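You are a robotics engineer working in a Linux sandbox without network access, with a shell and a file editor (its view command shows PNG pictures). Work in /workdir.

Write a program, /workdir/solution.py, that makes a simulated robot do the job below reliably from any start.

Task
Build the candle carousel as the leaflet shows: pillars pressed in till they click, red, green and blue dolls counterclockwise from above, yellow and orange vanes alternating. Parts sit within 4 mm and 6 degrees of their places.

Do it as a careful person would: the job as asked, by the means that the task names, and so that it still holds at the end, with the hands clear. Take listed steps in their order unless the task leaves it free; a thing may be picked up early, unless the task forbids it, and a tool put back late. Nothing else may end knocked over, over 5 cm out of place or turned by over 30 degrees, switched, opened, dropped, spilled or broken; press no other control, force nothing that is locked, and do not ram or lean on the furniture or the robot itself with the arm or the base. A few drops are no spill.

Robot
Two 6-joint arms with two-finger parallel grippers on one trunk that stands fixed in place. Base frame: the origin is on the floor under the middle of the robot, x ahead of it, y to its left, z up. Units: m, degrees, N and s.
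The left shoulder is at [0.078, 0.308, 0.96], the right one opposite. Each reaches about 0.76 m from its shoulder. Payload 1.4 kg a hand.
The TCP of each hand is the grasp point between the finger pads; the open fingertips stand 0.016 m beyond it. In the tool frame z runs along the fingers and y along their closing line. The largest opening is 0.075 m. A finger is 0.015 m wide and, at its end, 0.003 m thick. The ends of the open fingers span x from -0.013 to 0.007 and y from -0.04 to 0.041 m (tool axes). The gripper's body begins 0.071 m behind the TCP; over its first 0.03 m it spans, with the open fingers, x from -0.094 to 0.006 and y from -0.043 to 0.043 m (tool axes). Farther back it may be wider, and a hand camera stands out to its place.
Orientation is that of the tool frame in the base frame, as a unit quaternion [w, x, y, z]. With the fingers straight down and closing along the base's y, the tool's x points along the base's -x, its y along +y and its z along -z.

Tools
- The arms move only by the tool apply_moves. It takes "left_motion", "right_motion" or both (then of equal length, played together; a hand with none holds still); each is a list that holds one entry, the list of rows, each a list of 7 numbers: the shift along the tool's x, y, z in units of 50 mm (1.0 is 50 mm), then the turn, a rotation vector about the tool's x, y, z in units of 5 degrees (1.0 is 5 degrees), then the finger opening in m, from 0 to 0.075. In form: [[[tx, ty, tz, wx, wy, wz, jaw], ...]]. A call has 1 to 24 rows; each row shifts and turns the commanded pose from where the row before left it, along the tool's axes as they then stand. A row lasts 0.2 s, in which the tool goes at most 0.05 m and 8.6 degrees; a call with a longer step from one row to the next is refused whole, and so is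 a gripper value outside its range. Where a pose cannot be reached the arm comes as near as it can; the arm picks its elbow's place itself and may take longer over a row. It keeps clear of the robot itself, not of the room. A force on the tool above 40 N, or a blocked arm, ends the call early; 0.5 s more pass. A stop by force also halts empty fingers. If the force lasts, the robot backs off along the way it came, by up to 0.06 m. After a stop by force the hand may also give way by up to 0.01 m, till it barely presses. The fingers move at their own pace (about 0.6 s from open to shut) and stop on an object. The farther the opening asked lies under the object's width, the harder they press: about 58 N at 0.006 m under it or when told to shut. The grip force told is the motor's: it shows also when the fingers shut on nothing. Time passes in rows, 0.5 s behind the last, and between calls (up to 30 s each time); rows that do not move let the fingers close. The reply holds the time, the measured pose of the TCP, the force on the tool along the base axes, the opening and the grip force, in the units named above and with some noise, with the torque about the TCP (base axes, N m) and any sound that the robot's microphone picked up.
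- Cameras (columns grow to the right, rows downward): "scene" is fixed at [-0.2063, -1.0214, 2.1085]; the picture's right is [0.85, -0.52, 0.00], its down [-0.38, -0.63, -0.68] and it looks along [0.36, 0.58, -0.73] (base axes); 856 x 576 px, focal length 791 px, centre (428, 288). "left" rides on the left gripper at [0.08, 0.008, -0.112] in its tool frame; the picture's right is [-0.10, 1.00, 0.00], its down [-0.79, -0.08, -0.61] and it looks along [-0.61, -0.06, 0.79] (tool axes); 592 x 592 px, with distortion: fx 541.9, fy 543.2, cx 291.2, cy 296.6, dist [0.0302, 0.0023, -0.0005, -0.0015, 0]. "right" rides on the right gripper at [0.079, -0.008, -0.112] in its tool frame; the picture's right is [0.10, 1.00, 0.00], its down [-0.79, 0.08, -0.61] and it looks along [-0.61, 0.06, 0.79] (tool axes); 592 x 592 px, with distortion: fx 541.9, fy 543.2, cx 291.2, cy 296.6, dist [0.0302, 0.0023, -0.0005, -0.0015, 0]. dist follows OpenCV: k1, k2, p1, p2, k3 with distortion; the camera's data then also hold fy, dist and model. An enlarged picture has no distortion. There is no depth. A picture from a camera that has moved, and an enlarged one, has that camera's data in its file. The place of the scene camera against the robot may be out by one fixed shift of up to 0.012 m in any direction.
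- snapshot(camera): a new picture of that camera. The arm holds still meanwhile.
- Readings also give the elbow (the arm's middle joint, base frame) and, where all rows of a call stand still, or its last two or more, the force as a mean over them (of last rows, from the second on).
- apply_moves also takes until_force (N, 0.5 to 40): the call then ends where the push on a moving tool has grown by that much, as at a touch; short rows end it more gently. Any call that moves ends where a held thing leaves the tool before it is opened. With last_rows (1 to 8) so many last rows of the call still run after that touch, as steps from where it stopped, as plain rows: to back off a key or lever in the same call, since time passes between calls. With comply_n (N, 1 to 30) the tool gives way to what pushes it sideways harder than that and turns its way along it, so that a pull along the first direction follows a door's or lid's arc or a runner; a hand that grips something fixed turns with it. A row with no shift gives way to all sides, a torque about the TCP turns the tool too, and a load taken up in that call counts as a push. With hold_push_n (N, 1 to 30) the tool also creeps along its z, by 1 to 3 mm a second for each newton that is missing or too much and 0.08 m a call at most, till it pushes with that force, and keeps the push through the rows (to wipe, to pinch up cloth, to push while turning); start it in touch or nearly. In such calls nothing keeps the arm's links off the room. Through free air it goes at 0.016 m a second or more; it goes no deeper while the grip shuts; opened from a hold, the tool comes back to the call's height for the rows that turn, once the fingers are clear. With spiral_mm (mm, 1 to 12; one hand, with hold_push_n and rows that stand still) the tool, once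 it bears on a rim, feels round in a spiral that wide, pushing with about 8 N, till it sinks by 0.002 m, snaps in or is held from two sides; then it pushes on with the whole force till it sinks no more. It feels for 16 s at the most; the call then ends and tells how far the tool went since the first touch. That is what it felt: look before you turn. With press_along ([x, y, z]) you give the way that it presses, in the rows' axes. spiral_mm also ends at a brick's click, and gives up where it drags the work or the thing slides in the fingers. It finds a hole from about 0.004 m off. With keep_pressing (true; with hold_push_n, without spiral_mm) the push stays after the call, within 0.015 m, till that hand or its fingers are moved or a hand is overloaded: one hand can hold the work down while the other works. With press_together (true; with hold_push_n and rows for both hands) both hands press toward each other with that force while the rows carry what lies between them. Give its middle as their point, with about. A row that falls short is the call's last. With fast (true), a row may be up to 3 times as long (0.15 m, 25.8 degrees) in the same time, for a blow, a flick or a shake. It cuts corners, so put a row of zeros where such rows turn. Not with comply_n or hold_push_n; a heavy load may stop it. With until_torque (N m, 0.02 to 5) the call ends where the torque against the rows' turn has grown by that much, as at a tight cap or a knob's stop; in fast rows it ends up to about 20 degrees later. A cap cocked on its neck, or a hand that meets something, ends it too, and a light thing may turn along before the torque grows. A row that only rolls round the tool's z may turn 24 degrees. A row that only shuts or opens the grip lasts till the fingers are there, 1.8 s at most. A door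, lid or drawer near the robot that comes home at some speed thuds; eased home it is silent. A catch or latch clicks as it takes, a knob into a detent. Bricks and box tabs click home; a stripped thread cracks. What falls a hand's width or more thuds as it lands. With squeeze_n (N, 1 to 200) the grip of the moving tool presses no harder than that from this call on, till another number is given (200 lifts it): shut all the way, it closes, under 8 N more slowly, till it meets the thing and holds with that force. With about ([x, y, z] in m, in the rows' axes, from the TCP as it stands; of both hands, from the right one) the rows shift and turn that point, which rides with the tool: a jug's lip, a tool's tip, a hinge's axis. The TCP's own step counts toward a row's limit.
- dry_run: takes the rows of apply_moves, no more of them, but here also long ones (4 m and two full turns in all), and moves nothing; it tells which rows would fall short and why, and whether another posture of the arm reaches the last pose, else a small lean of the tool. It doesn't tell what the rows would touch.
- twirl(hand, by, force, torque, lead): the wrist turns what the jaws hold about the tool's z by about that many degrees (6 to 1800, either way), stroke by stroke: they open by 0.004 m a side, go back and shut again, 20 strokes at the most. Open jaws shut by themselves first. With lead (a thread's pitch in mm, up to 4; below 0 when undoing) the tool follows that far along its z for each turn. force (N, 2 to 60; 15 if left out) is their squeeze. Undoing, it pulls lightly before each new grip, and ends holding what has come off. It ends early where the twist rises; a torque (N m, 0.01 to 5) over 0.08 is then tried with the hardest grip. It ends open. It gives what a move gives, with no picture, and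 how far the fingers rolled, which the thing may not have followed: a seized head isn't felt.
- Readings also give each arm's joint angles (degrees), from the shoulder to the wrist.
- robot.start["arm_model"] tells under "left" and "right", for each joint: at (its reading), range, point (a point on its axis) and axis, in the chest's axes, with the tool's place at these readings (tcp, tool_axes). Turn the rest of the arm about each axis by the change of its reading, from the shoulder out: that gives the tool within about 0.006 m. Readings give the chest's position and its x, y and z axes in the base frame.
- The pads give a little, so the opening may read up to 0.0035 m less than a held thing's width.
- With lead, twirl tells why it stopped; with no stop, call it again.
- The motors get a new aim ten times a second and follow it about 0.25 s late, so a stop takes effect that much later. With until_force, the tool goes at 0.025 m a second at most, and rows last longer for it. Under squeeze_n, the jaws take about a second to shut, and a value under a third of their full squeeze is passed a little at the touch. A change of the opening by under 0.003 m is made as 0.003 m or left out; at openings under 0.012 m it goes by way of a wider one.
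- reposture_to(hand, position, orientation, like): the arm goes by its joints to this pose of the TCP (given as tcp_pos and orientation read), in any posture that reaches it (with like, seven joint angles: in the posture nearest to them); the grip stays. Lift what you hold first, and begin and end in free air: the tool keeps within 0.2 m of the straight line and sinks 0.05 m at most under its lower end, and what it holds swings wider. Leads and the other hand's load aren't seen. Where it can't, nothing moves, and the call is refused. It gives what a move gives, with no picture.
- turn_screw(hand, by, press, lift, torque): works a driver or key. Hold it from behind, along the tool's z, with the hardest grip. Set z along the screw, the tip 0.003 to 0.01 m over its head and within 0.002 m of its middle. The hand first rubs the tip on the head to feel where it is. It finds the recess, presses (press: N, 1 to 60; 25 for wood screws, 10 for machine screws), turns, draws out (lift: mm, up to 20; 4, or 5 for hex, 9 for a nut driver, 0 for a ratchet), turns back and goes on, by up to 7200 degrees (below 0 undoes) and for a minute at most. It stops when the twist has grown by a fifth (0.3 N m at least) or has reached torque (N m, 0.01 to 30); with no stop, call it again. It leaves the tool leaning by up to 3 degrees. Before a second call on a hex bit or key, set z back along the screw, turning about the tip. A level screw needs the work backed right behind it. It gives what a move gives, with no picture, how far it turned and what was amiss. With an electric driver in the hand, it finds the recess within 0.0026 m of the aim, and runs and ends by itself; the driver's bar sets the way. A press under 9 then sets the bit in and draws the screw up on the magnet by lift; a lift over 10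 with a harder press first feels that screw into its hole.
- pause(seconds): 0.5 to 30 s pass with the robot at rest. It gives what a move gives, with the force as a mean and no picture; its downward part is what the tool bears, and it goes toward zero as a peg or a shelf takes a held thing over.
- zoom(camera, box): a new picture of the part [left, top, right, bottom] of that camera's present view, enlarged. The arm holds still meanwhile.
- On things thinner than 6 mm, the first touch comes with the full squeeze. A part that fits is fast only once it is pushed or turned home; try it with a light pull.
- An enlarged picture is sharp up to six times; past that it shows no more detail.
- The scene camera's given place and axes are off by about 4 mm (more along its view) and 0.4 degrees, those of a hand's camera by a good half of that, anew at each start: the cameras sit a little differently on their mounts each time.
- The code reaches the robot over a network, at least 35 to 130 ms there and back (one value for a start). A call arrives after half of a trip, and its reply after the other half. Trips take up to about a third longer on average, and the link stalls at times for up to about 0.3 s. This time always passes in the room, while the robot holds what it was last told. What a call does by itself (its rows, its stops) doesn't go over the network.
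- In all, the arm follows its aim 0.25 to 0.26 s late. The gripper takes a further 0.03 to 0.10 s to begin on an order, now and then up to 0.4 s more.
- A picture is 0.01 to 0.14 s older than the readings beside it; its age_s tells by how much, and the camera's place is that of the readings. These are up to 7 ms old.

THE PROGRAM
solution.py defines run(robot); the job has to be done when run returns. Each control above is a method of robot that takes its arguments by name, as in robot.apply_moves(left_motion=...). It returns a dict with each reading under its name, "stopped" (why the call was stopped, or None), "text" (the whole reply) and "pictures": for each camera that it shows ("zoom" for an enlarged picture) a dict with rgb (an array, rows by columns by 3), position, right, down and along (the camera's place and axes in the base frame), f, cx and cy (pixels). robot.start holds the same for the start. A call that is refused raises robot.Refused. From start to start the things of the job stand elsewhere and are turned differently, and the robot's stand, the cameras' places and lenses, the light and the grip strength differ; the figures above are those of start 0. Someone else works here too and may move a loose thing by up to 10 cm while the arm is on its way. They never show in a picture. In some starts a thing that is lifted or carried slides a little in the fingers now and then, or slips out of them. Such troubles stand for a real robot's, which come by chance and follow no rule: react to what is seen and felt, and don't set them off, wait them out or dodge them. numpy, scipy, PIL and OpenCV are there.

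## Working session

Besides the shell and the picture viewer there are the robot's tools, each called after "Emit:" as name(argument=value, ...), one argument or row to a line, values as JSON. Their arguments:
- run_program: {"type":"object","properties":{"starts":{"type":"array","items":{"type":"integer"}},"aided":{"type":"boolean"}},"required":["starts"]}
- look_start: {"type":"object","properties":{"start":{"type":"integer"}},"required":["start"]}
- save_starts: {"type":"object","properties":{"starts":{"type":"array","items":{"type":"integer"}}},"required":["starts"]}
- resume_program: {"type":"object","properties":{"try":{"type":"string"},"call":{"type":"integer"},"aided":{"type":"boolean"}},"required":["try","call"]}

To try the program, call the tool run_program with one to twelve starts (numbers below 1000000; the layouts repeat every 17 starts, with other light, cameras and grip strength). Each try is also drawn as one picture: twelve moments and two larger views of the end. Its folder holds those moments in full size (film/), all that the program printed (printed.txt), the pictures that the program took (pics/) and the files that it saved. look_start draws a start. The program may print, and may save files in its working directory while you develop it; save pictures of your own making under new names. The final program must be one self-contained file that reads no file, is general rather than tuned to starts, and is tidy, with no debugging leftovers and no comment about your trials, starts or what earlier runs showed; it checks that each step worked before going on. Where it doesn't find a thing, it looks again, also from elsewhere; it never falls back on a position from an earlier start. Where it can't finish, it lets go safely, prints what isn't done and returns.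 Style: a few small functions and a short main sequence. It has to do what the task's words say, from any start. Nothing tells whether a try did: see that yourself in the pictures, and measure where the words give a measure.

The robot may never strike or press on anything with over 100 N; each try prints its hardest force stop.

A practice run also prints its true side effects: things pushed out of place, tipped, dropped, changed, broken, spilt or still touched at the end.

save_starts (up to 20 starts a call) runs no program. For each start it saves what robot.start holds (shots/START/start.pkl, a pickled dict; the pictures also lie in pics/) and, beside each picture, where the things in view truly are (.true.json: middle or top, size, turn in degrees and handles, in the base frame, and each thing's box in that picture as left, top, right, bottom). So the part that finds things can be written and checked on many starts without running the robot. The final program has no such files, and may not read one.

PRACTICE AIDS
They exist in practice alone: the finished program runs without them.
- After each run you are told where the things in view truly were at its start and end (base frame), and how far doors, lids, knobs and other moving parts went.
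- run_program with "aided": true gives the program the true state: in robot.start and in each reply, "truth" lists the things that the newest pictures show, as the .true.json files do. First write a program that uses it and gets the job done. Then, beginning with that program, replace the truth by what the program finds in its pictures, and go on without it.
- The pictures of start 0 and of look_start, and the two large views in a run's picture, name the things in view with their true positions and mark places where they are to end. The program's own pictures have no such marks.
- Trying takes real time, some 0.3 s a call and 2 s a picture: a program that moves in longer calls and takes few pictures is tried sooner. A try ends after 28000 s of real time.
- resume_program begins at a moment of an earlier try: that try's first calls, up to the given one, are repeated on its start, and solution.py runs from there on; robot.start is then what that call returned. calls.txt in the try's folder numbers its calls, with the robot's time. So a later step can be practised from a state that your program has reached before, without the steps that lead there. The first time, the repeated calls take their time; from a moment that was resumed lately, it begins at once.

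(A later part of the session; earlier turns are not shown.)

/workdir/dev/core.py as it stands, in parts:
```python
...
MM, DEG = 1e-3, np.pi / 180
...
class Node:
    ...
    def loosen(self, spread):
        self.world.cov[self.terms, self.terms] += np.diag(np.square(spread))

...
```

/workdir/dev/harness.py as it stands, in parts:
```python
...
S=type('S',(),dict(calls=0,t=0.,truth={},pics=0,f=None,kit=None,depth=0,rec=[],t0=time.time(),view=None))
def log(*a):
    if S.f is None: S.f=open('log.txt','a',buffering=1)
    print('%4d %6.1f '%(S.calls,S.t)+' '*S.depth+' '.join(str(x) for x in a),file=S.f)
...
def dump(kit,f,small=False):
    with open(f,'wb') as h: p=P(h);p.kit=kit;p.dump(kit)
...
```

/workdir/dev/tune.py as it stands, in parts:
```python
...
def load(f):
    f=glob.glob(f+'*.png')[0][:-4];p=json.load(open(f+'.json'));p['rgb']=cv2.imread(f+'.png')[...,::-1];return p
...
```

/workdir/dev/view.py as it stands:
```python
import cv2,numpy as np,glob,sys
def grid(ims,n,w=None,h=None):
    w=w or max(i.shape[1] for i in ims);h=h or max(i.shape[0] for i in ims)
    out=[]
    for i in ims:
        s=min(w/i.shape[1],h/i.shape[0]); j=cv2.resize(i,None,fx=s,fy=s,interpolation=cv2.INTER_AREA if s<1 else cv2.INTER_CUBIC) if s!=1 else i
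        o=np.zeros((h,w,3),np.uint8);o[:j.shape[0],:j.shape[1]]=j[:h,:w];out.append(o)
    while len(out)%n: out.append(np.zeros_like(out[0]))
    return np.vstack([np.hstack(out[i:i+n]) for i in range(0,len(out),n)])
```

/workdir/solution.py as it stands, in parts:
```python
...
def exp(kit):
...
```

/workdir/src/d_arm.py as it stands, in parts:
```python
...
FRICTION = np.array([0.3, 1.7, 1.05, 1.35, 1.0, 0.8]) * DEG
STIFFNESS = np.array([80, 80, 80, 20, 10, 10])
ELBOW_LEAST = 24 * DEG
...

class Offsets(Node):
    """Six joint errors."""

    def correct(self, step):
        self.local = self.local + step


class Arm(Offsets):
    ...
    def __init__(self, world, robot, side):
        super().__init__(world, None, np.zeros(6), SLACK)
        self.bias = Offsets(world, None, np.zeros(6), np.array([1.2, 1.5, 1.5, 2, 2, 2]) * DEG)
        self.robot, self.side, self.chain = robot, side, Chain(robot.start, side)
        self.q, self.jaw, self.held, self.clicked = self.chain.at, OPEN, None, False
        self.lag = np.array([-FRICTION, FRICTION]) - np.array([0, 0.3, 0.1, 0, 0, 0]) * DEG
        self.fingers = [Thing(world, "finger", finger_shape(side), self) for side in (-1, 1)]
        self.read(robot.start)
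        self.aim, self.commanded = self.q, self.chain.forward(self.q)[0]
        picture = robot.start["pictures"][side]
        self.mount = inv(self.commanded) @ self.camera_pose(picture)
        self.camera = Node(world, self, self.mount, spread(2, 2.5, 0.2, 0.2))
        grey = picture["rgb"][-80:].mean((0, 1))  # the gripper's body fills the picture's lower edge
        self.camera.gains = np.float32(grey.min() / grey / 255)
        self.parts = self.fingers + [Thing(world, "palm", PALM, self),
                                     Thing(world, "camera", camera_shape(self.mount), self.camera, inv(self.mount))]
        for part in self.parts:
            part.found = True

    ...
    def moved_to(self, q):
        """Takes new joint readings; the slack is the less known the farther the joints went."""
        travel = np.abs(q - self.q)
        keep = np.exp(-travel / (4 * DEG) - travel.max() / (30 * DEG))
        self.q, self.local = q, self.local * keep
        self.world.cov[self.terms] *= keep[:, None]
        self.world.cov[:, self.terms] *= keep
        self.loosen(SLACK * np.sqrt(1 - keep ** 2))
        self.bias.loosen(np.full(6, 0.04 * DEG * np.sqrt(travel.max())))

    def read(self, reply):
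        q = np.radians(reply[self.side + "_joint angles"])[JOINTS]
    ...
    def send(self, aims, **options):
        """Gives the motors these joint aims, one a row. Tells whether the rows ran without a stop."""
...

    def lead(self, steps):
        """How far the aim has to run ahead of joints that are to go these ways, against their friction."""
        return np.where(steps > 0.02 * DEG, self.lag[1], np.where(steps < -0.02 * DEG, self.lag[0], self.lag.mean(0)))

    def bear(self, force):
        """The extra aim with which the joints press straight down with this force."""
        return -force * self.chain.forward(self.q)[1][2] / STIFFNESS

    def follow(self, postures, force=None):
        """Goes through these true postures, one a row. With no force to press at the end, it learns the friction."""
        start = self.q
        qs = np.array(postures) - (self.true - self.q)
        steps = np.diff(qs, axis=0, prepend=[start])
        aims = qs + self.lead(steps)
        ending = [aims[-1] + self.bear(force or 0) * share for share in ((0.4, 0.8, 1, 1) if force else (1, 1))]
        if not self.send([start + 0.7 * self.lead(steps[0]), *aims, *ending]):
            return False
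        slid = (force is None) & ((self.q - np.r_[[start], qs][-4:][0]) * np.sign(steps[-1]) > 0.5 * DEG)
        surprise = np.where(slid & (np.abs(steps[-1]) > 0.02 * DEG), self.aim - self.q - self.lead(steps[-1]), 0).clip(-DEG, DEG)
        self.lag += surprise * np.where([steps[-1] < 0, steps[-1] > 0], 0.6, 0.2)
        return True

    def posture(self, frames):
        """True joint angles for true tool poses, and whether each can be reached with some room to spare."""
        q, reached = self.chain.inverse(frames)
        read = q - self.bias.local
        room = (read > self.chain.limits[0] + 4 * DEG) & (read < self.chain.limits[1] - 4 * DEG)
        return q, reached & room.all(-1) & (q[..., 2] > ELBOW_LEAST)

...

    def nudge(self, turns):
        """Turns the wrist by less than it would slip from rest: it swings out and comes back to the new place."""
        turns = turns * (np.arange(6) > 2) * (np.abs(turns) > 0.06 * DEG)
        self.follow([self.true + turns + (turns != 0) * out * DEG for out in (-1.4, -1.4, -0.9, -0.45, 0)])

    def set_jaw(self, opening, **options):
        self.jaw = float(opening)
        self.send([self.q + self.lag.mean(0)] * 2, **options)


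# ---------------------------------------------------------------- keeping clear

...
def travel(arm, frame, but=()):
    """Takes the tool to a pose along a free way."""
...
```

```bash
cd /workdir; cat src/g_hand.py dev/harness.py dev/rp.py dev/ov.py dev/build.py
```

```text
# ---------------------------------------------------------------- handling

def look(arm, *wanted):
    """Takes a picture and fits what it shows. The wanted things may have shifted; each must be seen."""
    for thing in wanted:
        thing.loosen(thing.drift)
    view = arm.view()
    shares = track(view, wanted)
    for thing in wanted:
        for wider in (3, 8):
            if (shares.get(thing) or 0) < 0.55:
                thing.loosen(thing.drift * wider)
                shares[thing] = view.fit(thing, 0.55)
        if (shares[thing] or 0) < 0.55 and not (thing.parent is None and seek(view, thing, thing.place)):
            raise Failed("the %s is not where it should be" % thing.name)
    return view


def reach(arm, part, hold):
    """Brings the open hand round a part."""
    arm.jaw = grip_of(part).opening
    travel(arm, part.frame @ hold @ BACK)
    expected = part.place
    look(arm, part)
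    if np.linalg.norm(part.place - expected) > 0.015:
        raise Failed("the %s has moved" % part.name)
    arm.glide(part.frame @ hold @ spot(0, 0, -24), part.frame @ hold @ spot(0, 0, -12))
    look(arm, part)
    arm.glide(part.frame @ hold, step=0.003)
    for _ in range(3):
        look(arm, part)
        miss = inv(hold) @ inv(part.frame) @ arm.frame
        if np.linalg.norm(miss[:3, 3]) < 3 * MM and abs((part.frame @ hold)[2, 3] - arm.place[2]) < 1.8 * MM:
            return
        arm.glide(part.frame @ hold @ spot(0, 0, -10), part.frame @ hold, step=0.003)


def grab(arm, part):
    """Shuts the fingers on a part, which from then on rides with the tool."""
    grip, local = grip_of(part), inv(arm.frame) @ part.frame
    arm.set_jaw(0, squeeze_n=grip.squeeze)
    arm.set_jaw(0)
    if not -4 * MM < arm.gap - grip.width < 2.5 * MM:
        raise Failed("the fingers missed the " + part.name)
    return local


def pick(arm, part, hold):
    grip = grip_of(part)
    reach(arm, part, hold)
    local = grab(arm, part)
    local[1, 3] = 0
    part.hang(arm, local, spread(1, 1, 1.5, 1.5 * (grip.holds.shape[0] < 3)))
    arm.held, part.drift = part, spread(0.4, 0.4, 0.5, 0.5 * (grip.holds.shape[0] < 3))
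    start = arm.frame
    arm.glide(shifted(start, UP * (grip.depth + 0.002)), step=0.003, force=0)
    arm.glide(shifted(start, UP * (grip.depth + 0.02)), force=0)
    look(arm, part)


def let_go(arm, part):
    """Opens the hand and draws it back."""
    arm.held = None
    arm.set_jaw(grip_of(part).opening)
    arm.set_jaw(arm.jaw)


def back_off(arm):
    arm.glide(arm.frame @ spot(0, 0, -15), arm.frame @ BACK, step=0.006)


def draw_near(kit, goal):
    """Slides the base to this frame, holding it by the wall of a tea light's pocket."""
    base, holds = kit.base, GRIPS["base"].holds
    scores = np.array([np.minimum(ease(arm, base, base.frame), ease(arm, base, goal)) for arm in kit.arms])
    side, *choice = best_of(scores)
    arm = kit.arms[side]
    reach(arm, base, holds[tuple(choice)])
    local = grab(arm, base)
    arm.glide(goal @ inv(local), force=0)
    frame = arm.frame @ local
    base.hang(None, pose([*frame[:2, 3], TABLE], UP * yaw_of(frame)), spread(6, 0.1, 0.05, 4))
    let_go(arm, base)
    back_off(arm)
    look(arm, base)


def toward(seat, frame, period):
    """The seat, turned by whole periods (or freely) so that it faces most like this frame."""
    turn = yaw_of(inv(seat) @ frame)
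    return seat @ pose(turn=UP * (turn - wrap(turn, period) if period else turn))


def line_up(arm, part, seat, rim):
    """Brings a held part close over its seat, so that a dip of the shoulder lands it there. Gives that dip."""
    for _ in range(10):
        look(arm, seat.owner, part)
        goal = shifted(toward(seat.frame, part.frame, seat.period), UP * rim)
        turns = arm.turns_for(part.place - UP * rim, goal[:3, 3] - part.place)
        crooked = np.linalg.norm(rotvec((inv(goal) @ part.frame)[:3, :3]))
        log('   hover', (inv(goal) @ part.frame)[:3, 3] / MM, 'crooked %.1f' % (crooked / DEG), 'turns', np.round(turns / DEG, 2).tolist())
        if crooked > 1.6 * DEG or np.abs(turns[3:]).max() > 1.6 * DEG or not 1.5 * MM < part.place[2] - goal[2, 3] < 7 * MM:
            tool = shifted(goal, UP * 4 * MM) @ inv(part.local)
            arm.glide(shifted(tool, UP * 8 * MM), tool, step=0.003)
        elif np.abs(turns[3:]).max() * 0.2 > seat.slack:
            arm.nudge(turns)
        else:
            break
    return turns[1]


def height_over(seat, part):
    return (inv(seat.frame) @ part.frame)[2, 3]


def wriggle(arm, goal, force):
    """Presses toward a tool pose while the wrist goes round in small circles."""
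    centre = arm.chain.inverse(goal, arm.true)[0] - (arm.true - arm.q) + arm.lag.mean(0) + arm.bear(force)
    centre[1] += arm.lag[1, 1] - arm.lag[:, 1].mean()
    angles = np.arange(13) * np.pi / 3
    size = (1.6 + 1.2 * np.sin(angles / 4)) * DEG
    circle = np.outer(size * np.cos(angles), np.eye(6)[3]) + np.outer(size * np.sin(angles), np.eye(6)[4])
    arm.send([*(centre + circle), centre, centre])


def ease_in(arm, part, seat):
    """Lowers a held part into its seat. Tells whether it got there."""
    depth = grip_of(part).depth
    dip = line_up(arm, part, seat, depth)
    shoulder = np.eye(6)[1] * (dip + 0.3 * DEG)
    arm.follow([arm.true + shoulder * share for share in (0.4, 0.7, 1)], 1.5)
    log('   dipped', (inv(seat.frame) @ part.frame)[:3, 3] / MM)
    look(arm, seat.owner, part)
    log('   seen', (inv(seat.frame) @ part.frame)[:3, 3] / MM)
    for attempt in range(4):
        goal = toward(seat.frame, part.frame, seat.period) @ inv(part.local)
        if attempt == 0 and height_over(seat, part) < depth - 2 * MM:
            arm.glide(goal, step=0.003, force=3)
        else:
            wriggle(arm, goal, 3)
        log('   pushed', (inv(seat.frame) @ part.frame)[:3, 3] / MM)
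        look(arm, seat.owner, part)
        log('   seen', (inv(seat.frame) @ part.frame)[:3, 3] / MM)
        if height_over(seat, part) < seat.home:
            return True
        if attempt and height_over(seat, part) > depth - 2 * MM:
            break
    return False


def press_home(arm, part):
    arm.clicked = False
    for force in (10, 18, 26, 33):
        arm.follow([arm.true], force)
        log('   pressed', force, arm.clicked, part.place / MM)
        if arm.clicked:
            return
    raise Failed("the %s did not click" % part.name)


def place(arm, part, seat):
    """Carries a held part to its seat, puts it in, lets go and checks how it sits."""
    grip = grip_of(part)
    turns = np.array([pose(turn=UP * yaw) for yaw in np.arange(0, 2 * np.pi - 1e-6, seat.period or 6 * DEG)])
    holds = turns @ inv(part.local)
    choice = best_of(ease(arm, part, seat.frame, holds))
    if choice is None:
        raise Failed("the seat of the %s is out of reach" % part.name)
    for attempt in range(4):
        hover = shifted(seat.frame @ holds[choice], UP * (grip.depth + 0.018))
        if attempt:
            arm.glide(shifted(arm.frame, UP * (hover[2, 3] - arm.place[2])), force=0)
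        else:
            travel(arm, hover)
            part.loosen(3 * part.drift)
        if ease_in(arm, part, seat):
            break
    else:
        raise Failed("the %s did not go in" % part.name)
    if seat.clicks:
        press_home(arm, part)
    local = toward(seat.local, inv(seat.owner.frame) @ part.frame, seat.period)
    part.hang(seat.owner, local, part.drift * 2)
    let_go(arm, part)
    back_off(arm)
    look(arm, seat.owner, part)
    miss = inv(local) @ part.local
    log('   sits', miss[:3, 3] / MM, rotvec(miss[:3, :3]) / DEG)
    if np.linalg.norm(miss[:3, 3]) > 3 * MM or lean_of(miss) > 4.5 * DEG:
        raise Failed("the %s does not sit well" % part.name)


class Seat:
    """The place of a part on its owner. With no period the part may face any way; it has to be lined up to within
    the slack, and is in once it is no higher than home (both in mm)."""

    def __init__(self, owner, local, period=None, slack=0.5, home=2, clicks=False):
        self.owner, self.local, self.period = owner, local, period and period * DEG
        self.slack, self.home, self.clicks = slack * MM, home * MM, clicks

    @property
    def frame(self):
        return self.owner.frame @ self.local


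def install(kit, part, seat):
    scores = np.array([joint_ease(ease(arm, part, part.frame), ease(arm, part, seat.frame)) for arm in kit.arms])
    if best_of(scores) is None:
        raise Failed("no grasp for the " + part.name)
    side, *choice = best_of(scores)
    log('  plan', side, choice[0], TILTS[choice[1]] / DEG, scores.max())
    pick(kit.arms[side], part, grip_of(part).holds[tuple(choice)])
    place(kit.arms[side], part, seat)


"""dev only: logging, checkpoints"""
import sys,os,pickle,glob,time,json,traceback,functools
os.environ['OPENBLAS_NUM_THREADS']='1'
import numpy as np,cv2
cv2.setNumThreads(1)
import core
from core import *
np.set_printoptions(precision=1,suppress=True,linewidth=200)
S=type('S',(),dict(calls=0,t=0.,truth={},pics=0,f=None,kit=None,depth=0,rec=[],t0=time.time(),view=None))
def log(*a):
    if S.f is None: S.f=open('log.txt','a',buffering=1)
    print('%4d %6.1f '%(S.calls,S.t)+' '*S.depth+' '.join(str(x) for x in a),file=S.f)
core.log=log
class Proxy:
    def __init__(s,r): s.r,s.start,s.Refused=r,r.start,r.Refused
    def __getattr__(s,n):
        def call(**k):
            flush()
            r=getattr(s.r,n)(**k);S.calls+=1;S.t=r.get('time',S.t);S.last=r
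            if r.get('pictures'): S.pics+=1
            if r.get('truth'): S.truth=r['truth']
            if r.get('stopped'): log('STOPPED',r['stopped'])
            snd=[l for l in r.get('text','').split('\n') if 'sound' in l.lower() or 'heard' in l.lower()]
            if snd: log('SOUND',snd)
            with open('rec.pkl','ab') as f: pickle.dump((S.calls,n,k,{a:b for a,b in r.items() if a!='pictures'}),f)
            return r
        return call
def things():
    t=S.truth
    return t['things'] if isinstance(t,dict) and 'things' in t else t
def overlay(v,s=1.5):
    im=cv2.resize((v.rgb[...,::-1]*255).astype(np.uint8),None,fx=s,fy=s,interpolation=cv2.INTER_CUBIC)
    for t in v.world.things:
        if t.found and t.name not in('palm','camera'):
            X,n,c,w=v.outline(t)
            for a,b in zip(((v.project(X)+.5)*s-.5)[::2],w[::2]): cv2.circle(im,(int(a[0]*8),int(a[1]*8)),6,(255,255,0) if b==1 else (255,0,255),-1,cv2.LINE_AA,3)
    return im
def flush():
    if S.view is not None:
        v,n=S.view;S.view=None
        if v.fits: log('  fits',' '.join(v.fits))
        if S.draw:
            os.makedirs('ov',exist_ok=True);im=overlay(v);cv2.putText(im,str(n),(8,30),0,1,(255,255,255),2);cv2.imwrite('ov/%04d.jpg'%n,im,[1,88])
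S.draw=True
_view=Arm.view
def view(s):
    v=_view(s);v.fits=[];S.view=(v,S.calls)
    os.makedirs('st',exist_ok=True);dump(S.kit,'st/%04d.pkl'%S.calls,small=True)
    return v
Arm.view=view
_fit=View.fit
def fit(s,t,least=.5,*a,**k):
    p=t.place.copy();r=_fit(s,t,least,*a,**k)
    if hasattr(s,'fits') and least>.3 : s.fits.append('%s:%s'%(t.name.replace(' ','')[:6],'-' if r is None else '%.2f'%r))
    return r
View.fit=fit
class P(pickle.Pickler):
    def persistent_id(s,o):
        if isinstance(o,Proxy): return 'robot'
        if isinstance(o,Shape): return 'shape'+str([t.shape for t in s.kit.world.things].index(o))
class U(pickle.Unpickler):
    def persistent_load(s,i): return s.robot if i=='robot' else s.fresh.world.things[int(i[5:])].shape
def dump(kit,f,small=False):
    with open(f,'wb') as h: p=P(h);p.kit=kit;p.dump(kit)
def undump(f,robot=None,fresh=None):
    class R: start=pickle.load(open(glob.glob(os.path.dirname(f)+'/start.pkl')[0] if os.path.exists(os.path.dirname(f)+'/start.pkl') else os.path.dirname(f)+'/../start.pkl','rb'))
    u=U(open(f,'rb'));u.robot=robot;u.fresh=fresh or Kit(R);return u.load()
def key(r): return json.dumps([round(r['time'],1)]+[np.round(r[h+'_tcp_pos'],4).tolist() for h in('left','right')])
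def checkpoint(kit,k):
    flush();S.proxy.pause(seconds=.5)
    f=os.path.abspath('ck_%02d.pkl'%k);dump(kit,f)
    with open('/workdir/dev/ck.txt','a') as h: h.write(json.dumps([key(S.last),f,k,S.calls])+'\n')
    log('CHECKPOINT',k,'real %.0f cpu %.0f pics %d'%(time.time()-S.t0,time.process_time(),S.pics))
def trace(name,post=None):
    fn=getattr(core,name)
    @functools.wraps(fn)
    def w(*a,**k):
        log(name,*[x.name if isinstance(x,Thing) else x.side for x in a if isinstance(x,(Thing,Arm))]);S.depth+=1
        try: r=fn(*a,**k)
        except Failed as e: log('FAILED',e);raise
        finally: S.depth-=1
        if post: log(' ->',post(r,*a,**k))
        return r
    setattr(core,name,w)
def run(robot,steps,stop=99):
    S.proxy=robot=Proxy(robot);first=0
    if robot.start['time']>0:
        r=robot.start;v=lambda k:np.hstack(json.loads(k))
        c=sorted(((np.abs(v(a[0])-v(key(r)))*np.r_[.002,np.ones(6)]).max(),-i,a) for i,a in enumerate(map(json.loads,open('/workdir/dev/ck.txt'))))[0]
        assert c[0]<.003,c
        _,f,first,S.calls=c[2];kit=undump(f,robot);S.t=r['time']
        os.system('cp %s/start.pkl .'%os.path.dirname(f));log('RESUMED',f)
    else:
        pickle.dump(robot.start,open('start.pkl','wb'));kit=Kit(robot)
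    S.kit=kit
    try:
        for k,step in list(enumerate(steps(kit)))[first:stop]:
            step();checkpoint(kit,k+1)
        print('ok t=%.0f'%S.t)
    except Failed as e: print('FAILED step',k,e);log('GAVE UP',e)
    except Exception: log(traceback.format_exc());print(traceback.format_exc()[-300:])
    flush();dump(kit,'end.pkl')
from harness import *
import harness
from view import grid
harness.log=core.log=lambda *a:None
def D(run): return glob.glob('/workdir/runs/'+run)[0]
@functools.cache
def recs(run):
    o=[]
    with open(D(run)+'/rec.pkl','rb') as f:
        while True:
            try: o.append(pickle.load(f))
            except EOFError: return o
def pic(run,n):
    N=[r[0] for r in recs(run) if r[1] in('snapshot','zoom')];f=sorted(glob.glob(D(run)+'/pics/*.png'),key=lambda f:int(f.split('/')[-1].split('_')[0]))[N.index(n)-len(N)][:-4];p=json.load(open(f+'.json'));p['rgb']=cv2.imread(f+'.png')[...,::-1];return p,f.split('_')[-1]
def start(run): return pickle.load(open(D(run)+'/start.pkl','rb'))
def state(run,n):
    k=undump(D(run)+'/st/%04d.pkl'%n);p,h=pic(run,n);return k,View(p,getattr(k,h).camera)
def replay(run):
    class R: start=globals()['start'](run)
    kit=Kit(R);yield kit
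    for n,name,k,r in recs(run):
        if name=='apply_moves': (kit.left if 'left_motion' in k else kit.right).read(r)
        elif name=='snapshot':
            a=getattr(kit,k['camera']);p,_=pic(run,n);a.moved_to(a.chain.inverse(a.camera_pose(p)@inv(a.mount),a.q)[0]);v=View(p,a.camera);v.fits=[];v.n=n;v.arm=a;yield v
def alltruth(run):
    T={}
    for n,name,k,r in recs(run):
        for t in r.get('truth',[]): T[(t['name'],tuple(t['centre']))]=t
    return list(T.values())
def errs(kit,T):
    o=[]
    for t in kit.world.things:
        if t.found and t.name not in('finger','palm','camera','holder','rack'):
            nm=t.name.replace(' doll',' c');C=[x for x in T if nm in x['name']]
            p=t.place if nm!='vane' else carry(t.frame,np.array([.0395,0,0]))
            if C:
                x=min(C,key=lambda x:np.linalg.norm((x['centre']-p)[:2]));e=(p-x['centre'])[:2]*1e3
                o.append('%s %.0f,%.0f'%(t.name[:4],*e)+('/%.0f'%wrap(yaw_of(t.frame)/DEG-x['yaw'],{'hub':60}.get(nm,180)) if nm in('base','hub','bridge') else ''))
    return ' '.join(o)
# ov.py run [calls...] -> /tmp/v/a.png
from view import *
d=glob.glob('../runs/'+sys.argv[1])[0];F=sorted(glob.glob(d+'/ov/*.jpg'))
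if len(sys.argv)>2:
    w=set()
    for a in sys.argv[2].split(','):
        a=a.split('-');w|=set(range(int(a[0]),int(a[-1])+1))
    F=[f for f in F if int(f[-8:-4]) in w]
n=int(sys.argv[3]) if len(sys.argv)>3 else 4
s=int(sys.argv[4]) if len(sys.argv)>4 else 1600//n
cv2.imwrite('/tmp/v/a.png',grid([cv2.imread(f) for f in F],n,s,s))
import glob
open('/workdir/dev/core.py','w').write(''.join(open(f).read() for f in sorted(glob.glob('/workdir/src/[a-z]_*.py'))).rstrip()+'\n')
```

View /workdir/start0/pics/000_scene.png

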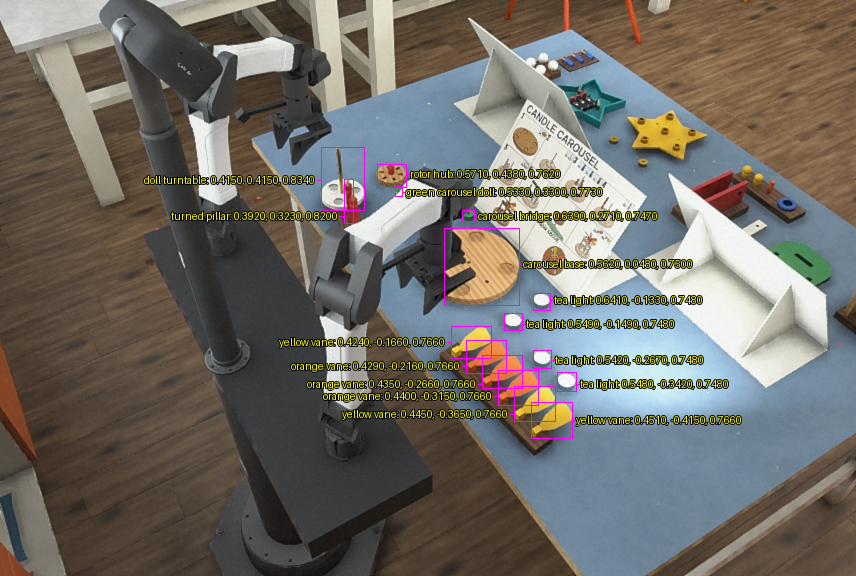

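```bash
cd /workdir; ls runs; cat solution.py; cat dev/plan0.py dev/plan1.py dev/view.py; cat runs/012_start0/log.txt | cut -c1-200 | head -120
```

```text
002_start1
003_start16
004_start16
005_start13
006_start13
007_start13
008_start13
009_start0
009_start1
009_start10
009_start11
009_start12
009_start14
009_start15
009_start3
010_start1
010_start13
010_start20
010_start44
011_start0
011_start16
011_start2
011_start5
012_start0
012_start5
013_start0
013_start5
import sys
sys.path.insert(0,'/workdir/dev')
import harness,core,pickle
from core import *
from harness import log,trace
def exp(kit):
    out=[];rng=np.random.default_rng(1)
    for a,s in((kit.left,1),(kit.right,-1)):
        a.jaw=.03;a.glide(lookout(a,*a.place[:2]),step=.03)
    for a,s in((kit.right,-1),):
      for P,h,t in(([.47,.04,.86],30,28),([.5,0,.95],50,36)):
        travel(a,tool_pose(P,h*DEG,t*DEG));q0=a.q.copy();a.view()
        for J in([3,4],[0,1,2]):
          m=np.zeros(6);m[J]=1;m[1]*=1;m[2]*=-1
          for style in((1.4,3),(1.4,1),(.7,1),(2.2,6),(0,1)):
            for k in range(5):
                tgt=q0+rng.uniform(-.4,.4,6)*DEG*abs(m) if style[0] else a.q+(.15+.1*k)*DEG*m
                c=np.where(m!=0,tgt,a.q);A,n=style;A=A*DEG*(1 if J[0] else .5);st=a.q
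                rows=([c-A*m+a.lead(-m)]*2 if A else [])+[c-A*m*(1-(i+1)/n)+a.lead(m) for i in range(n)]
                a.send(rows+rows[-1:]*2);out.append((h,J,style,(a.q-c)/DEG,(a.q-st)/DEG))
    pickle.dump(out,open('out.pkl','wb'))
def run(robot):
    harness.run(robot,lambda kit:[lambda:exp(kit)])
from rp import *
class R: start=start('011_start0')
def scene(x,stage,y=.045):
    k=Kit(R);z=np.zeros(6);k.base.hang(None,spot(x*1e3,y*1e3,740,-90),z);k.base.found=True
    def put(t,p,T): t.hang(p,T,z);t.found=True
    if stage>=1: put(k.turntable,k.base,spot(0,0,20,90))
    if stage>=2:
        for i in range(3): put(k.dolls[i],k.turntable,spot(0,0,0,120*i+30)@spot(34,0,8.5))
    if stage>=3:
        for p,s in zip(k.pillars,(-1,1)): put(p,k.base,spot(74*s,0,20))
    if stage>=4: put(k.bridge,k.base,spot(0,0,135.5))
    if stage>=5: put(k.hub,k.turntable,spot(0,0,143))
    return k
def show(nm,a,t,F):
    t0=time.time();e=ease(a,t,F);g=grip_of(t);ok=e.max(0)>0
    print(' ',nm,a.side[0],' '.join('%d:%.0f@%.0f'%(round(th/DEG),e[:,j].max(),wrap(yaw_of(F@g.holds[e[:,j].argmax(),j])+np.pi)/DEG) for j,th in enumerate(TILTS) if ok[j]))
if __name__=='__main__':
  for x in(.52,.57):
    print(x);k=scene(x,0);show('tt',k.left,k.turntable,k.base.frame@spot(0,0,20))
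    k=scene(x,2)
    for s in(-1,1): show('pil%d'%s,k.left,k.pillars[0],k.base.frame@spot(74*s,0,20))
    k=scene(x,3)
    for d in(45,135,225,315):
        for a in(k.left,k.right): show('light%d'%d,a,k.lights[0],k.base.frame@spot(0,0,0,d+90)@spot(90,0,15))
    show('bridge',k.left,k.bridge,k.base.frame@spot(0,0,135.5))
    k=scene(x,4);show('hub',k.left,k.hub,k.base.frame@spot(0,0,163))
    k=scene(x,1);print('  dolls',' '.join('%d:%.0f'%(d,ease(k.left,k.dolls[0],k.base.frame@spot(0,0,0,d+90)@spot(34,0,28.5)).max()) for d in range(0,360,20)))
    k=scene(x,5);print('  vanes',' '.join('%d:%.0f/%.0f'%(d,e.max(),TILTS[e.argmax()]/DEG) for d in range(-40,130,15) for e in [ease(k.right,k.vanes[0],k.base.frame@spot(0,0,0,d+90)@spot(26,0,179.4))]))
from plan0 import *
for x in(.48,.51):
  k=scene(x,3,.04);print(x)
  def rot(r): k.base.local=spot(x*1e3,40,740,r)
  for p in(45,135):
    o=[]
    for d in range(75,331,15):
        rot(d-p);e=ease(k.right,k.lights[0],k.base.frame@spot(0,0,0,p)@spot(90,0,15));o.append('%d:%.0f'%(d,e[:,3:].max()))
    print(' pocket',p,*o)
  H=GRIPS['base'].holds
  for a in k.arms:
    for i in range(4):
        p=45+90*(i//2)+(90 if i%2 else -90);o=[]
        for d in range(45,346,15):
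            rot(d-p);e=ease(a,k.base,k.base.frame,H[i]);o.append('%d:%.0f'%(d,e[1:4].max()) if e.max()>0 else '')
        print(' pinch',a.side,p%180,'+' if i%2 else '-',' '.join(o).strip())
  for a in k.arms:
    o=[]
    for r in range(-90,90,15):
        rot(r);o.append('%d:%.0f'%(r,ease(a,k.bridge,k.base.frame@spot(0,0,135.5)).max()))
    print(' bridge',a.side,*o)
  k=scene(x,2,.04);o=[]
  for d in range(0,360,20):
    rot(d);o.append('%d:%.0f'%(d,ease(k.left,k.pillars[0],k.base.frame@spot(74,0,20)).max()))
  print(' pillar',*o)
import cv2,numpy as np,glob,sys
def grid(ims,n,w=None,h=None):
    w=w or max(i.shape[1] for i in ims);h=h or max(i.shape[0] for i in ims)
    out=[]
    for i in ims:
        s=min(w/i.shape[1],h/i.shape[0]); j=cv2.resize(i,None,fx=s,fy=s,interpolation=cv2.INTER_AREA if s<1 else cv2.INTER_CUBIC) if s!=1 else i
        o=np.zeros((h,w,3),np.uint8);o[:j.shape[0],:j.shape[1]]=j[:h,:w];out.append(o)
    while len(out)%n: out.append(np.zeros_like(out[0]))
    return np.vstack([np.hstack(out[i:i+n]) for i in range(0,len(out),n)])
   2    4.2 travel left
   4    7.6 travel left
   4    7.6    fits finger:0.81 base:0.88 base:0.88 holder:0.23 holder:0.13 holder:0.12 holder:0.08 holder:0.09 reddol:0.74 reddol:0.75 greend:0.22 bluedo:0.72 bluedo:0.72 tealig:0.59 tealig:0.60 teal
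   6   11.7 travel left
   6   11.7    fits finger:0.81 base:0.86 bluedo:0.64 reddol:0.76 holder:0.12 holder:0.11 holder:0.11 holder:0.21 bridge:0.93 bridge:0.93 hub:0.67 hub:0.88 greend:0.67 greend:0.66 tealig:0.22 tealig:0
   8   15.2 travel right
   8   15.2    fits finger:0.78 hub:0.74 greend:0.71 bluedo:0.49 holder:0.73 holder:0.74 rack:0.17 rack:0.10 rack:0.08 rack:0.09 rack:0.08
  10   18.4 travel right
  10   18.4    fits finger:0.80 base:0.89 tealig:0.70 tealig:0.70 tealig:0.61 tealig:0.62 tealig:0.61 tealig:0.62 tealig:0.61 tealig:0.62
  12   21.6 travel right
  12   21.6    fits finger:0.78 tealig:0.74 tealig:0.80 tealig:0.80 tealig:0.69 tealig:0.73 tealig:0.74 tealig:0.74
  14   24.5   fits finger:0.82 tealig:0.76 tealig:0.79 tealig:0.77 rack:0.68 rack:0.68 rack:0.26 rack:0.65 rack:0.68 rack:0.16 rack:0.14
  15   26.7 CHECKPOINT 1 real 41 cpu 6 pics 6
  26   44.7 CHECKPOINT 2 real 66 cpu 6 pics 10
  26   44.7 draw_near
  26   44.7  reach left base
  26   44.7   travel left
  28   49.7     fits base:0.83
  30   52.7     fits base:0.83
  32   55.2     fits base:0.86
  34   58.3     fits base:0.86
  36   61.5  grab left base
  36   61.5     fits base:0.85
  39   68.6  let_go left base
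  43   73.2   fits rack:0.60 base:0.83
  44   74.7 CHECKPOINT 3 real 118 cpu 8 pics 16
  44   74.7   plan 0 10 20.0 13.869394323918092
  44   74.7 pick left turntable
  44   74.7  reach left turntable
  44   74.7   travel left
  47   83.1     fits hub:0.88 bridge:0.92 greend:0.75 turnta:0.75
  49   85.6     fits hub:0.89 bridge:0.92 greend:0.79 turnta:0.73
  51   88.0  grab left turntable
  51   88.0     fits hub:0.89 greend:0.78 bridge:0.92 turnta:0.71
  56   94.9 place left turntable
  56   94.9  travel left
  56   94.9     fits hub:0.90 bridge:0.92 greend:0.77 turnta:0.68
  58  102.6  line_up left turntable
  59  102.6      hover [ 0.9 -5.9  8.1] crooked 1.4 turns [0.0, 1.09, 0.0, -1.38, -0.4, 0.0]
  59  102.6     fits tealig:0.74 tealig:0.54 base:0.94 turnta:0.66
  61  105.1      hover [ 0.3 -3.6  0.2] crooked 0.6 turns [0.0, 0.07, 0.0, -0.53, -0.28, 0.0]
  61  105.1     fits tealig:0.75 tealig:0.52 base:0.93 turnta:0.70
  63  108.2      hover [-1.2  0.1  3. ] crooked 0.1 turns [0.0, 0.36, 0.0, -0.09, -0.19, 0.0]
  63  108.2    fits tealig:0.74 tealig:0.57 base:0.94 turnta:0.70
  64  110.8     dipped [-2.4 -1.2 13.5]
  65  110.8     seen [-1.9 -1.2 14.1]
  65  110.8  wriggle left
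  65  110.8     fits tealig:0.72 tealig:0.48 base:0.93 turnta:0.68
  66  114.8     pushed [ 6.  11.4 12.3]
  67  114.8     seen [-1.4 -0.2 16.8]
  67  114.8  wriggle left
  67  114.8     fits tealig:0.76 tealig:0.59 base:0.94 turnta:0.30 turnta:0.40 turnta:0.75
  68  118.8     pushed [ 5.5 10.9  4.2]
  69  118.8     seen [-0.1  0.4  4.4]
  69  118.8  wriggle left
  69  118.8     fits tealig:0.76 tealig:0.68 base:0.95 turnta:0.41 turnta:0.42 turnta:0.74
  70  122.8     pushed [2.6 5.4 2.8]
  71  122.8     seen [0.1 0.3 0.9]
  71  122.8  let_go left turntable
  71  122.8     fits tealig:0.75 tealig:0.58 base:0.95 turnta:0.46 turnta:0.72
  75  127.8     sits [ 0.3 -1.   1.1] [0.8 0.3 0. ]
  75  127.8   fits tealig:0.77 tealig:0.51 base:0.92 turnta:0.75
  76  129.2 CHECKPOINT 4 real 218 cpu 15 pics 28
```

```bash
cd /workdir/dev; mkdir -p /tmp/v; python3 ov.py 012_start0 47,51,56,59,63,65,71,75 4 400; ls ../runs/012_start0 ../runs/012_start0/film | head -40; python3 - <<'E'
import pickle
f=open('/workdir/runs/012_start0/rec.pkl','rb')
R=[]
while True:
    try: R.append(pickle.load(f))
    except EOFError: break
print(R[63][3]['text'])
E
```

```text
../runs/012_start0:
calls.txt
ck_01.pkl
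ck_02.pkl
ck_03.pkl
ck_04.pkl
end.pkl
film
film.png
log.txt
ov
pics
printed.txt
rec.pkl
solution.py
st
start.pkl

../runs/012_start0/film:
00_0s.png
01_15s.png
02_22s.png
03_33s.png
04_50s.png
05_61s.png
06_69s.png
07_82s.png
08_95s.png
09_108s.png
10_115s.png
11_129s.png
time: 110.8
left_tcp_pos: [0.487, 0.0488, 0.9035]
left_orientation: [0.174, 0.249, 0.952, -0.037]
left_force: [-1.2, -0.4, 3.6]
left_torque: [0.09, 0.17, -0.05]
left_finger_gap: 0.0092
left_grip_force: 35.2
left_joint angles: [30.8, 43.2, 0.0, 62.6, 53.8, 91.4, 1.2]
left_elbow: [0.2319, 0.1971, 1.152]
right_tcp_pos: [0.2658, -0.3646, 1.0088]
right_orientation: [0.028, 0.158, 0.987, -0.015]
right_force: [3.5, -0.3, 1.2]
right_torque: [-0.13, -0.04, -0.09]
right_finger_gap: 0.0749
right_grip_force: 0.1
right_joint angles: [-16.7, -5.4, 0.0, 102.7, 79.4, 91.3, 1.4]
right_elbow: [0.0553, -0.2991, 1.223]
left joints allow a turn about the tool's z of: [120.0, -120.0]
chest position: [-0.0001, -0.0001, 0.9599]
chest axes: [[1.0, 0.0, 0.0001], [0.0, 1.0, 0.0], [-0.0001, 0.0, 1.0]]
```

View /tmp/v/a.png

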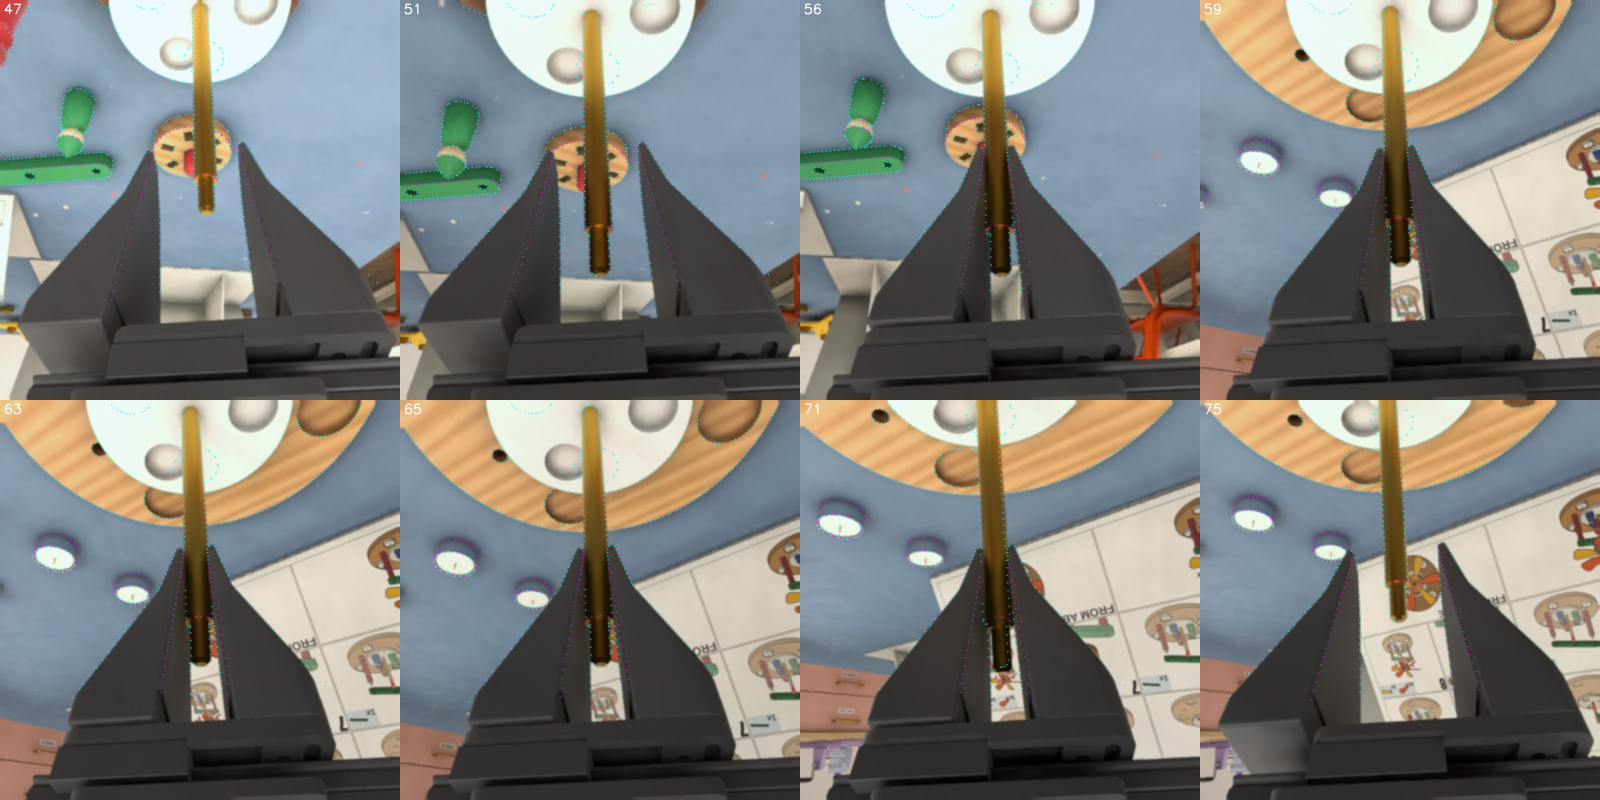

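```bash
cd /workdir; python3 - <<'E'
import re
p='src/d_arm.py';s=open(p).read()
s=s.replace('''STIFFNESS = np''','''SWING = np.array([0.7, 0.7, 1.0, 1.6, 1.6, 1.6]) * DEG
SHOULDER = np.eye(6)[1]
STIFFNESS = np''')
s=s.replace('''        self.lag = np.array([-FRICTION, FRICTION]) - np.array([0, 0.3, 0.1, 0, 0, 0]) * DEG
''','''        self.friction = Friction()
''')
s=s.replace('''class Offsets(Node):''','''class Friction:
    """How far each motor's aim has to run ahead of its joint: a sag and a drag, both learnt from the moves."""
    DOUBT = np.square(np.c_[[0.1, 0.5, 0.5, 0.5, 0.3, 0.2], 0.3 * FRICTION / DEG] * DEG)[..., None] * np.eye(2)

    def __init__(self):
        self.lag, self.doubt = np.c_[np.array([0, -0.3, -0.1, 0, 0, 0]) * DEG, FRICTION], self.DOUBT

    def forget(self, share):
        self.doubt = self.doubt + share * (self.DOUBT - self.doubt)

    def lead(self, steps=0.0):
        return self.lag[:, 0] + self.lag[:, 1] * np.sign(steps) * (np.abs(steps) > 0.02 * DEG)

    def learn(self, ways, leads):
        terms = np.c_[np.abs(ways), ways]
        shared = (self.doubt @ terms[..., None])[..., 0]
        gain = shared / ((shared * terms).sum(1) + (0.15 * DEG) ** 2)[:, None]
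        self.lag = self.lag + gain * (leads - self.lead(ways)).clip(-DEG, DEG)[:, None]
        self.doubt = self.doubt - gain[..., None] * shared[:, None]


class Offsets(Node):''')
s=s.replace('''        self.bias.loosen(np.full(6, 0.04 * DEG * np.sqrt(travel.max())))
''','''        self.bias.loosen(np.full(6, 0.04 * DEG * np.sqrt(travel.max())))
        self.friction.forget(1 - np.exp(-travel.max() / (40 * DEG)))
''')
a=s.index('    def lead(self, steps):\n        """How far the aim');b=s.index('    def bear(')
s=s[:a]+s[b:]
a=s.index('    def follow(');b=s.index('    def posture(')
s=s[:a]+'''    def follow(self, postures, force=None):
        """Goes through these true postures, one a row. With no force to press at the end, it learns the friction."""
        start, lead = self.q, self.friction.lead
        qs = np.r_[[start], np.array(postures) - (self.true - start)]
        steps = np.diff(qs, axis=0)
        aims = qs[1:] + lead(steps)
        ending = [aims[-1] + self.bear(force or 0) * share for share in ((0.4, 0.8, 1, 1) if force else (1, 1))]
        if not self.send([start + 0.3 * lead() + 0.7 * lead(steps[0]), *aims, *ending]):
            return False
        ways = np.sign(steps[-1]) * (np.abs(steps[-1]) > 0.02 * DEG)
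        slid = ((self.q - qs[-5:]) * ways).max(0) > 0.4 * DEG
        log('      J', ((self.q - qs[-1]) / DEG * 100).round().astype(int), (ways * slid).astype(int), force, side=self.side, data=(self.q, self.aim, ways * slid, force, qs))
        if force is None:
            self.friction.learn(ways * slid, self.aim - self.q)
        return True

'''+s[b:]
a=s.index('    def nudge(');b=s.index('# ---------------------------------------------------------------- keeping clear')
s=s[:a]+'''    def nudge(self, turns):
        """Turns joints by less than they would slip from rest: they swing back and come anew, always from one side."""
        back = np.minimum(turns - SWING, 0) * (turns != 0)
        self.follow([self.true + back + (turns - back) * share for share in (0, 0, 0.35, 0.65, 0.85, 1)])

    def set_jaw(self, opening, **options):
        self.jaw = float(opening)
        self.send([self.q + self.friction.lead()] * 2, **options)


'''+s[b:]
open(p,'w').write(s)
p='dev/harness.py';s=open(p).read()
s=s.replace("def log(*a):\n","def log(*a,side=None,data=None):\n    if data is not None:\n        with open('data.pkl','ab') as f: pickle.dump((S.calls,a[0].strip(),side,data),f)\n")
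open(p,'w').write(s)
p='dev/rp.py';s=open(p).read()
s=s.replace("lambda *a:None","lambda *a,**k:None")
open(p,'w').write(s)
E
python3 - <<'E'
import pickle,numpy as np
np.set_printoptions(precision=2,suppress=True,linewidth=200)
for r in('013_start0','013_start5'):
    o=pickle.load(open('/workdir/runs/%s/out.pkl'%r,'rb'))
    for h,J,st,e,m in o:
        if st==(0,1): print(r[-1],h,J,'moved',m[J])
E
```

```text
0 30 [3, 4] moved [0.01 0.01]
0 30 [3, 4] moved [ 0.28 -0.02]
0 30 [3, 4] moved [0.1  0.01]
0 30 [3, 4] moved [0.95 0.4 ]
0 30 [3, 4] moved [0.56 0.59]
0 30 [0, 1, 2] moved [ 0.22  0.96 -1.18]
0 30 [0, 1, 2] moved [ 0.29  0.87 -0.94]
0 30 [0, 1, 2] moved [ 0.44  1.29 -1.43]
0 30 [0, 1, 2] moved [ 0.59  1.13 -1.03]
0 30 [0, 1, 2] moved [ 0.68  1.19 -1.18]
0 50 [3, 4] moved [ 1.26 -0.02]
0 50 [3, 4] moved [0.71 0.12]
0 50 [3, 4] moved [0.87 0.39]
0 50 [3, 4] moved [1.11 0.7 ]
0 50 [3, 4] moved [1.11 0.69]
0 50 [0, 1, 2] moved [ 0.37  1.38 -1.44]
0 50 [0, 1, 2] moved [ 0.53  1.9  -2.47]
0 50 [0, 1, 2] moved [ 0.55  2.02 -2.73]
0 50 [0, 1, 2] moved [ 0.71  1.92 -2.46]
0 50 [0, 1, 2] moved [ 0.76  2.3  -2.9 ]
5 30 [3, 4] moved [0.06 0.29]
5 30 [3, 4] moved [0.16 0.3 ]
5 30 [3, 4] moved [-0.02  0.3 ]
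5 30 [3, 4] moved [0.04 0.3 ]
5 30 [3, 4] moved [0.54 0.6 ]
5 30 [0, 1, 2] moved [0.02 0.18 0.  ]
5 30 [0, 1, 2] moved [ 0.04  0.05 -0.08]
5 30 [0, 1, 2] moved [ 0.06  0.34 -0.  ]
5 30 [0, 1, 2] moved [ 0.19  0.21 -0.06]
5 30 [0, 1, 2] moved [0.37 0.51 0.03]
5 50 [3, 4] moved [-0.   -0.02]
5 50 [3, 4] moved [-0.    0.01]
5 50 [3, 4] moved [-0.01  0.  ]
5 50 [3, 4] moved [0.31 0.01]
5 50 [3, 4] moved [0.09 0.  ]
5 50 [0, 1, 2] moved [ 0.01  0.75 -1.  ]
5 50 [0, 1, 2] moved [ 0.16  0.74 -0.78]
5 50 [0, 1, 2] moved [ 0.32  0.82 -1.02]
5 50 [0, 1, 2] moved [ 0.36  0.87 -1.05]
5 50 [0, 1, 2] moved [ 0.53  0.84 -0.72]
```

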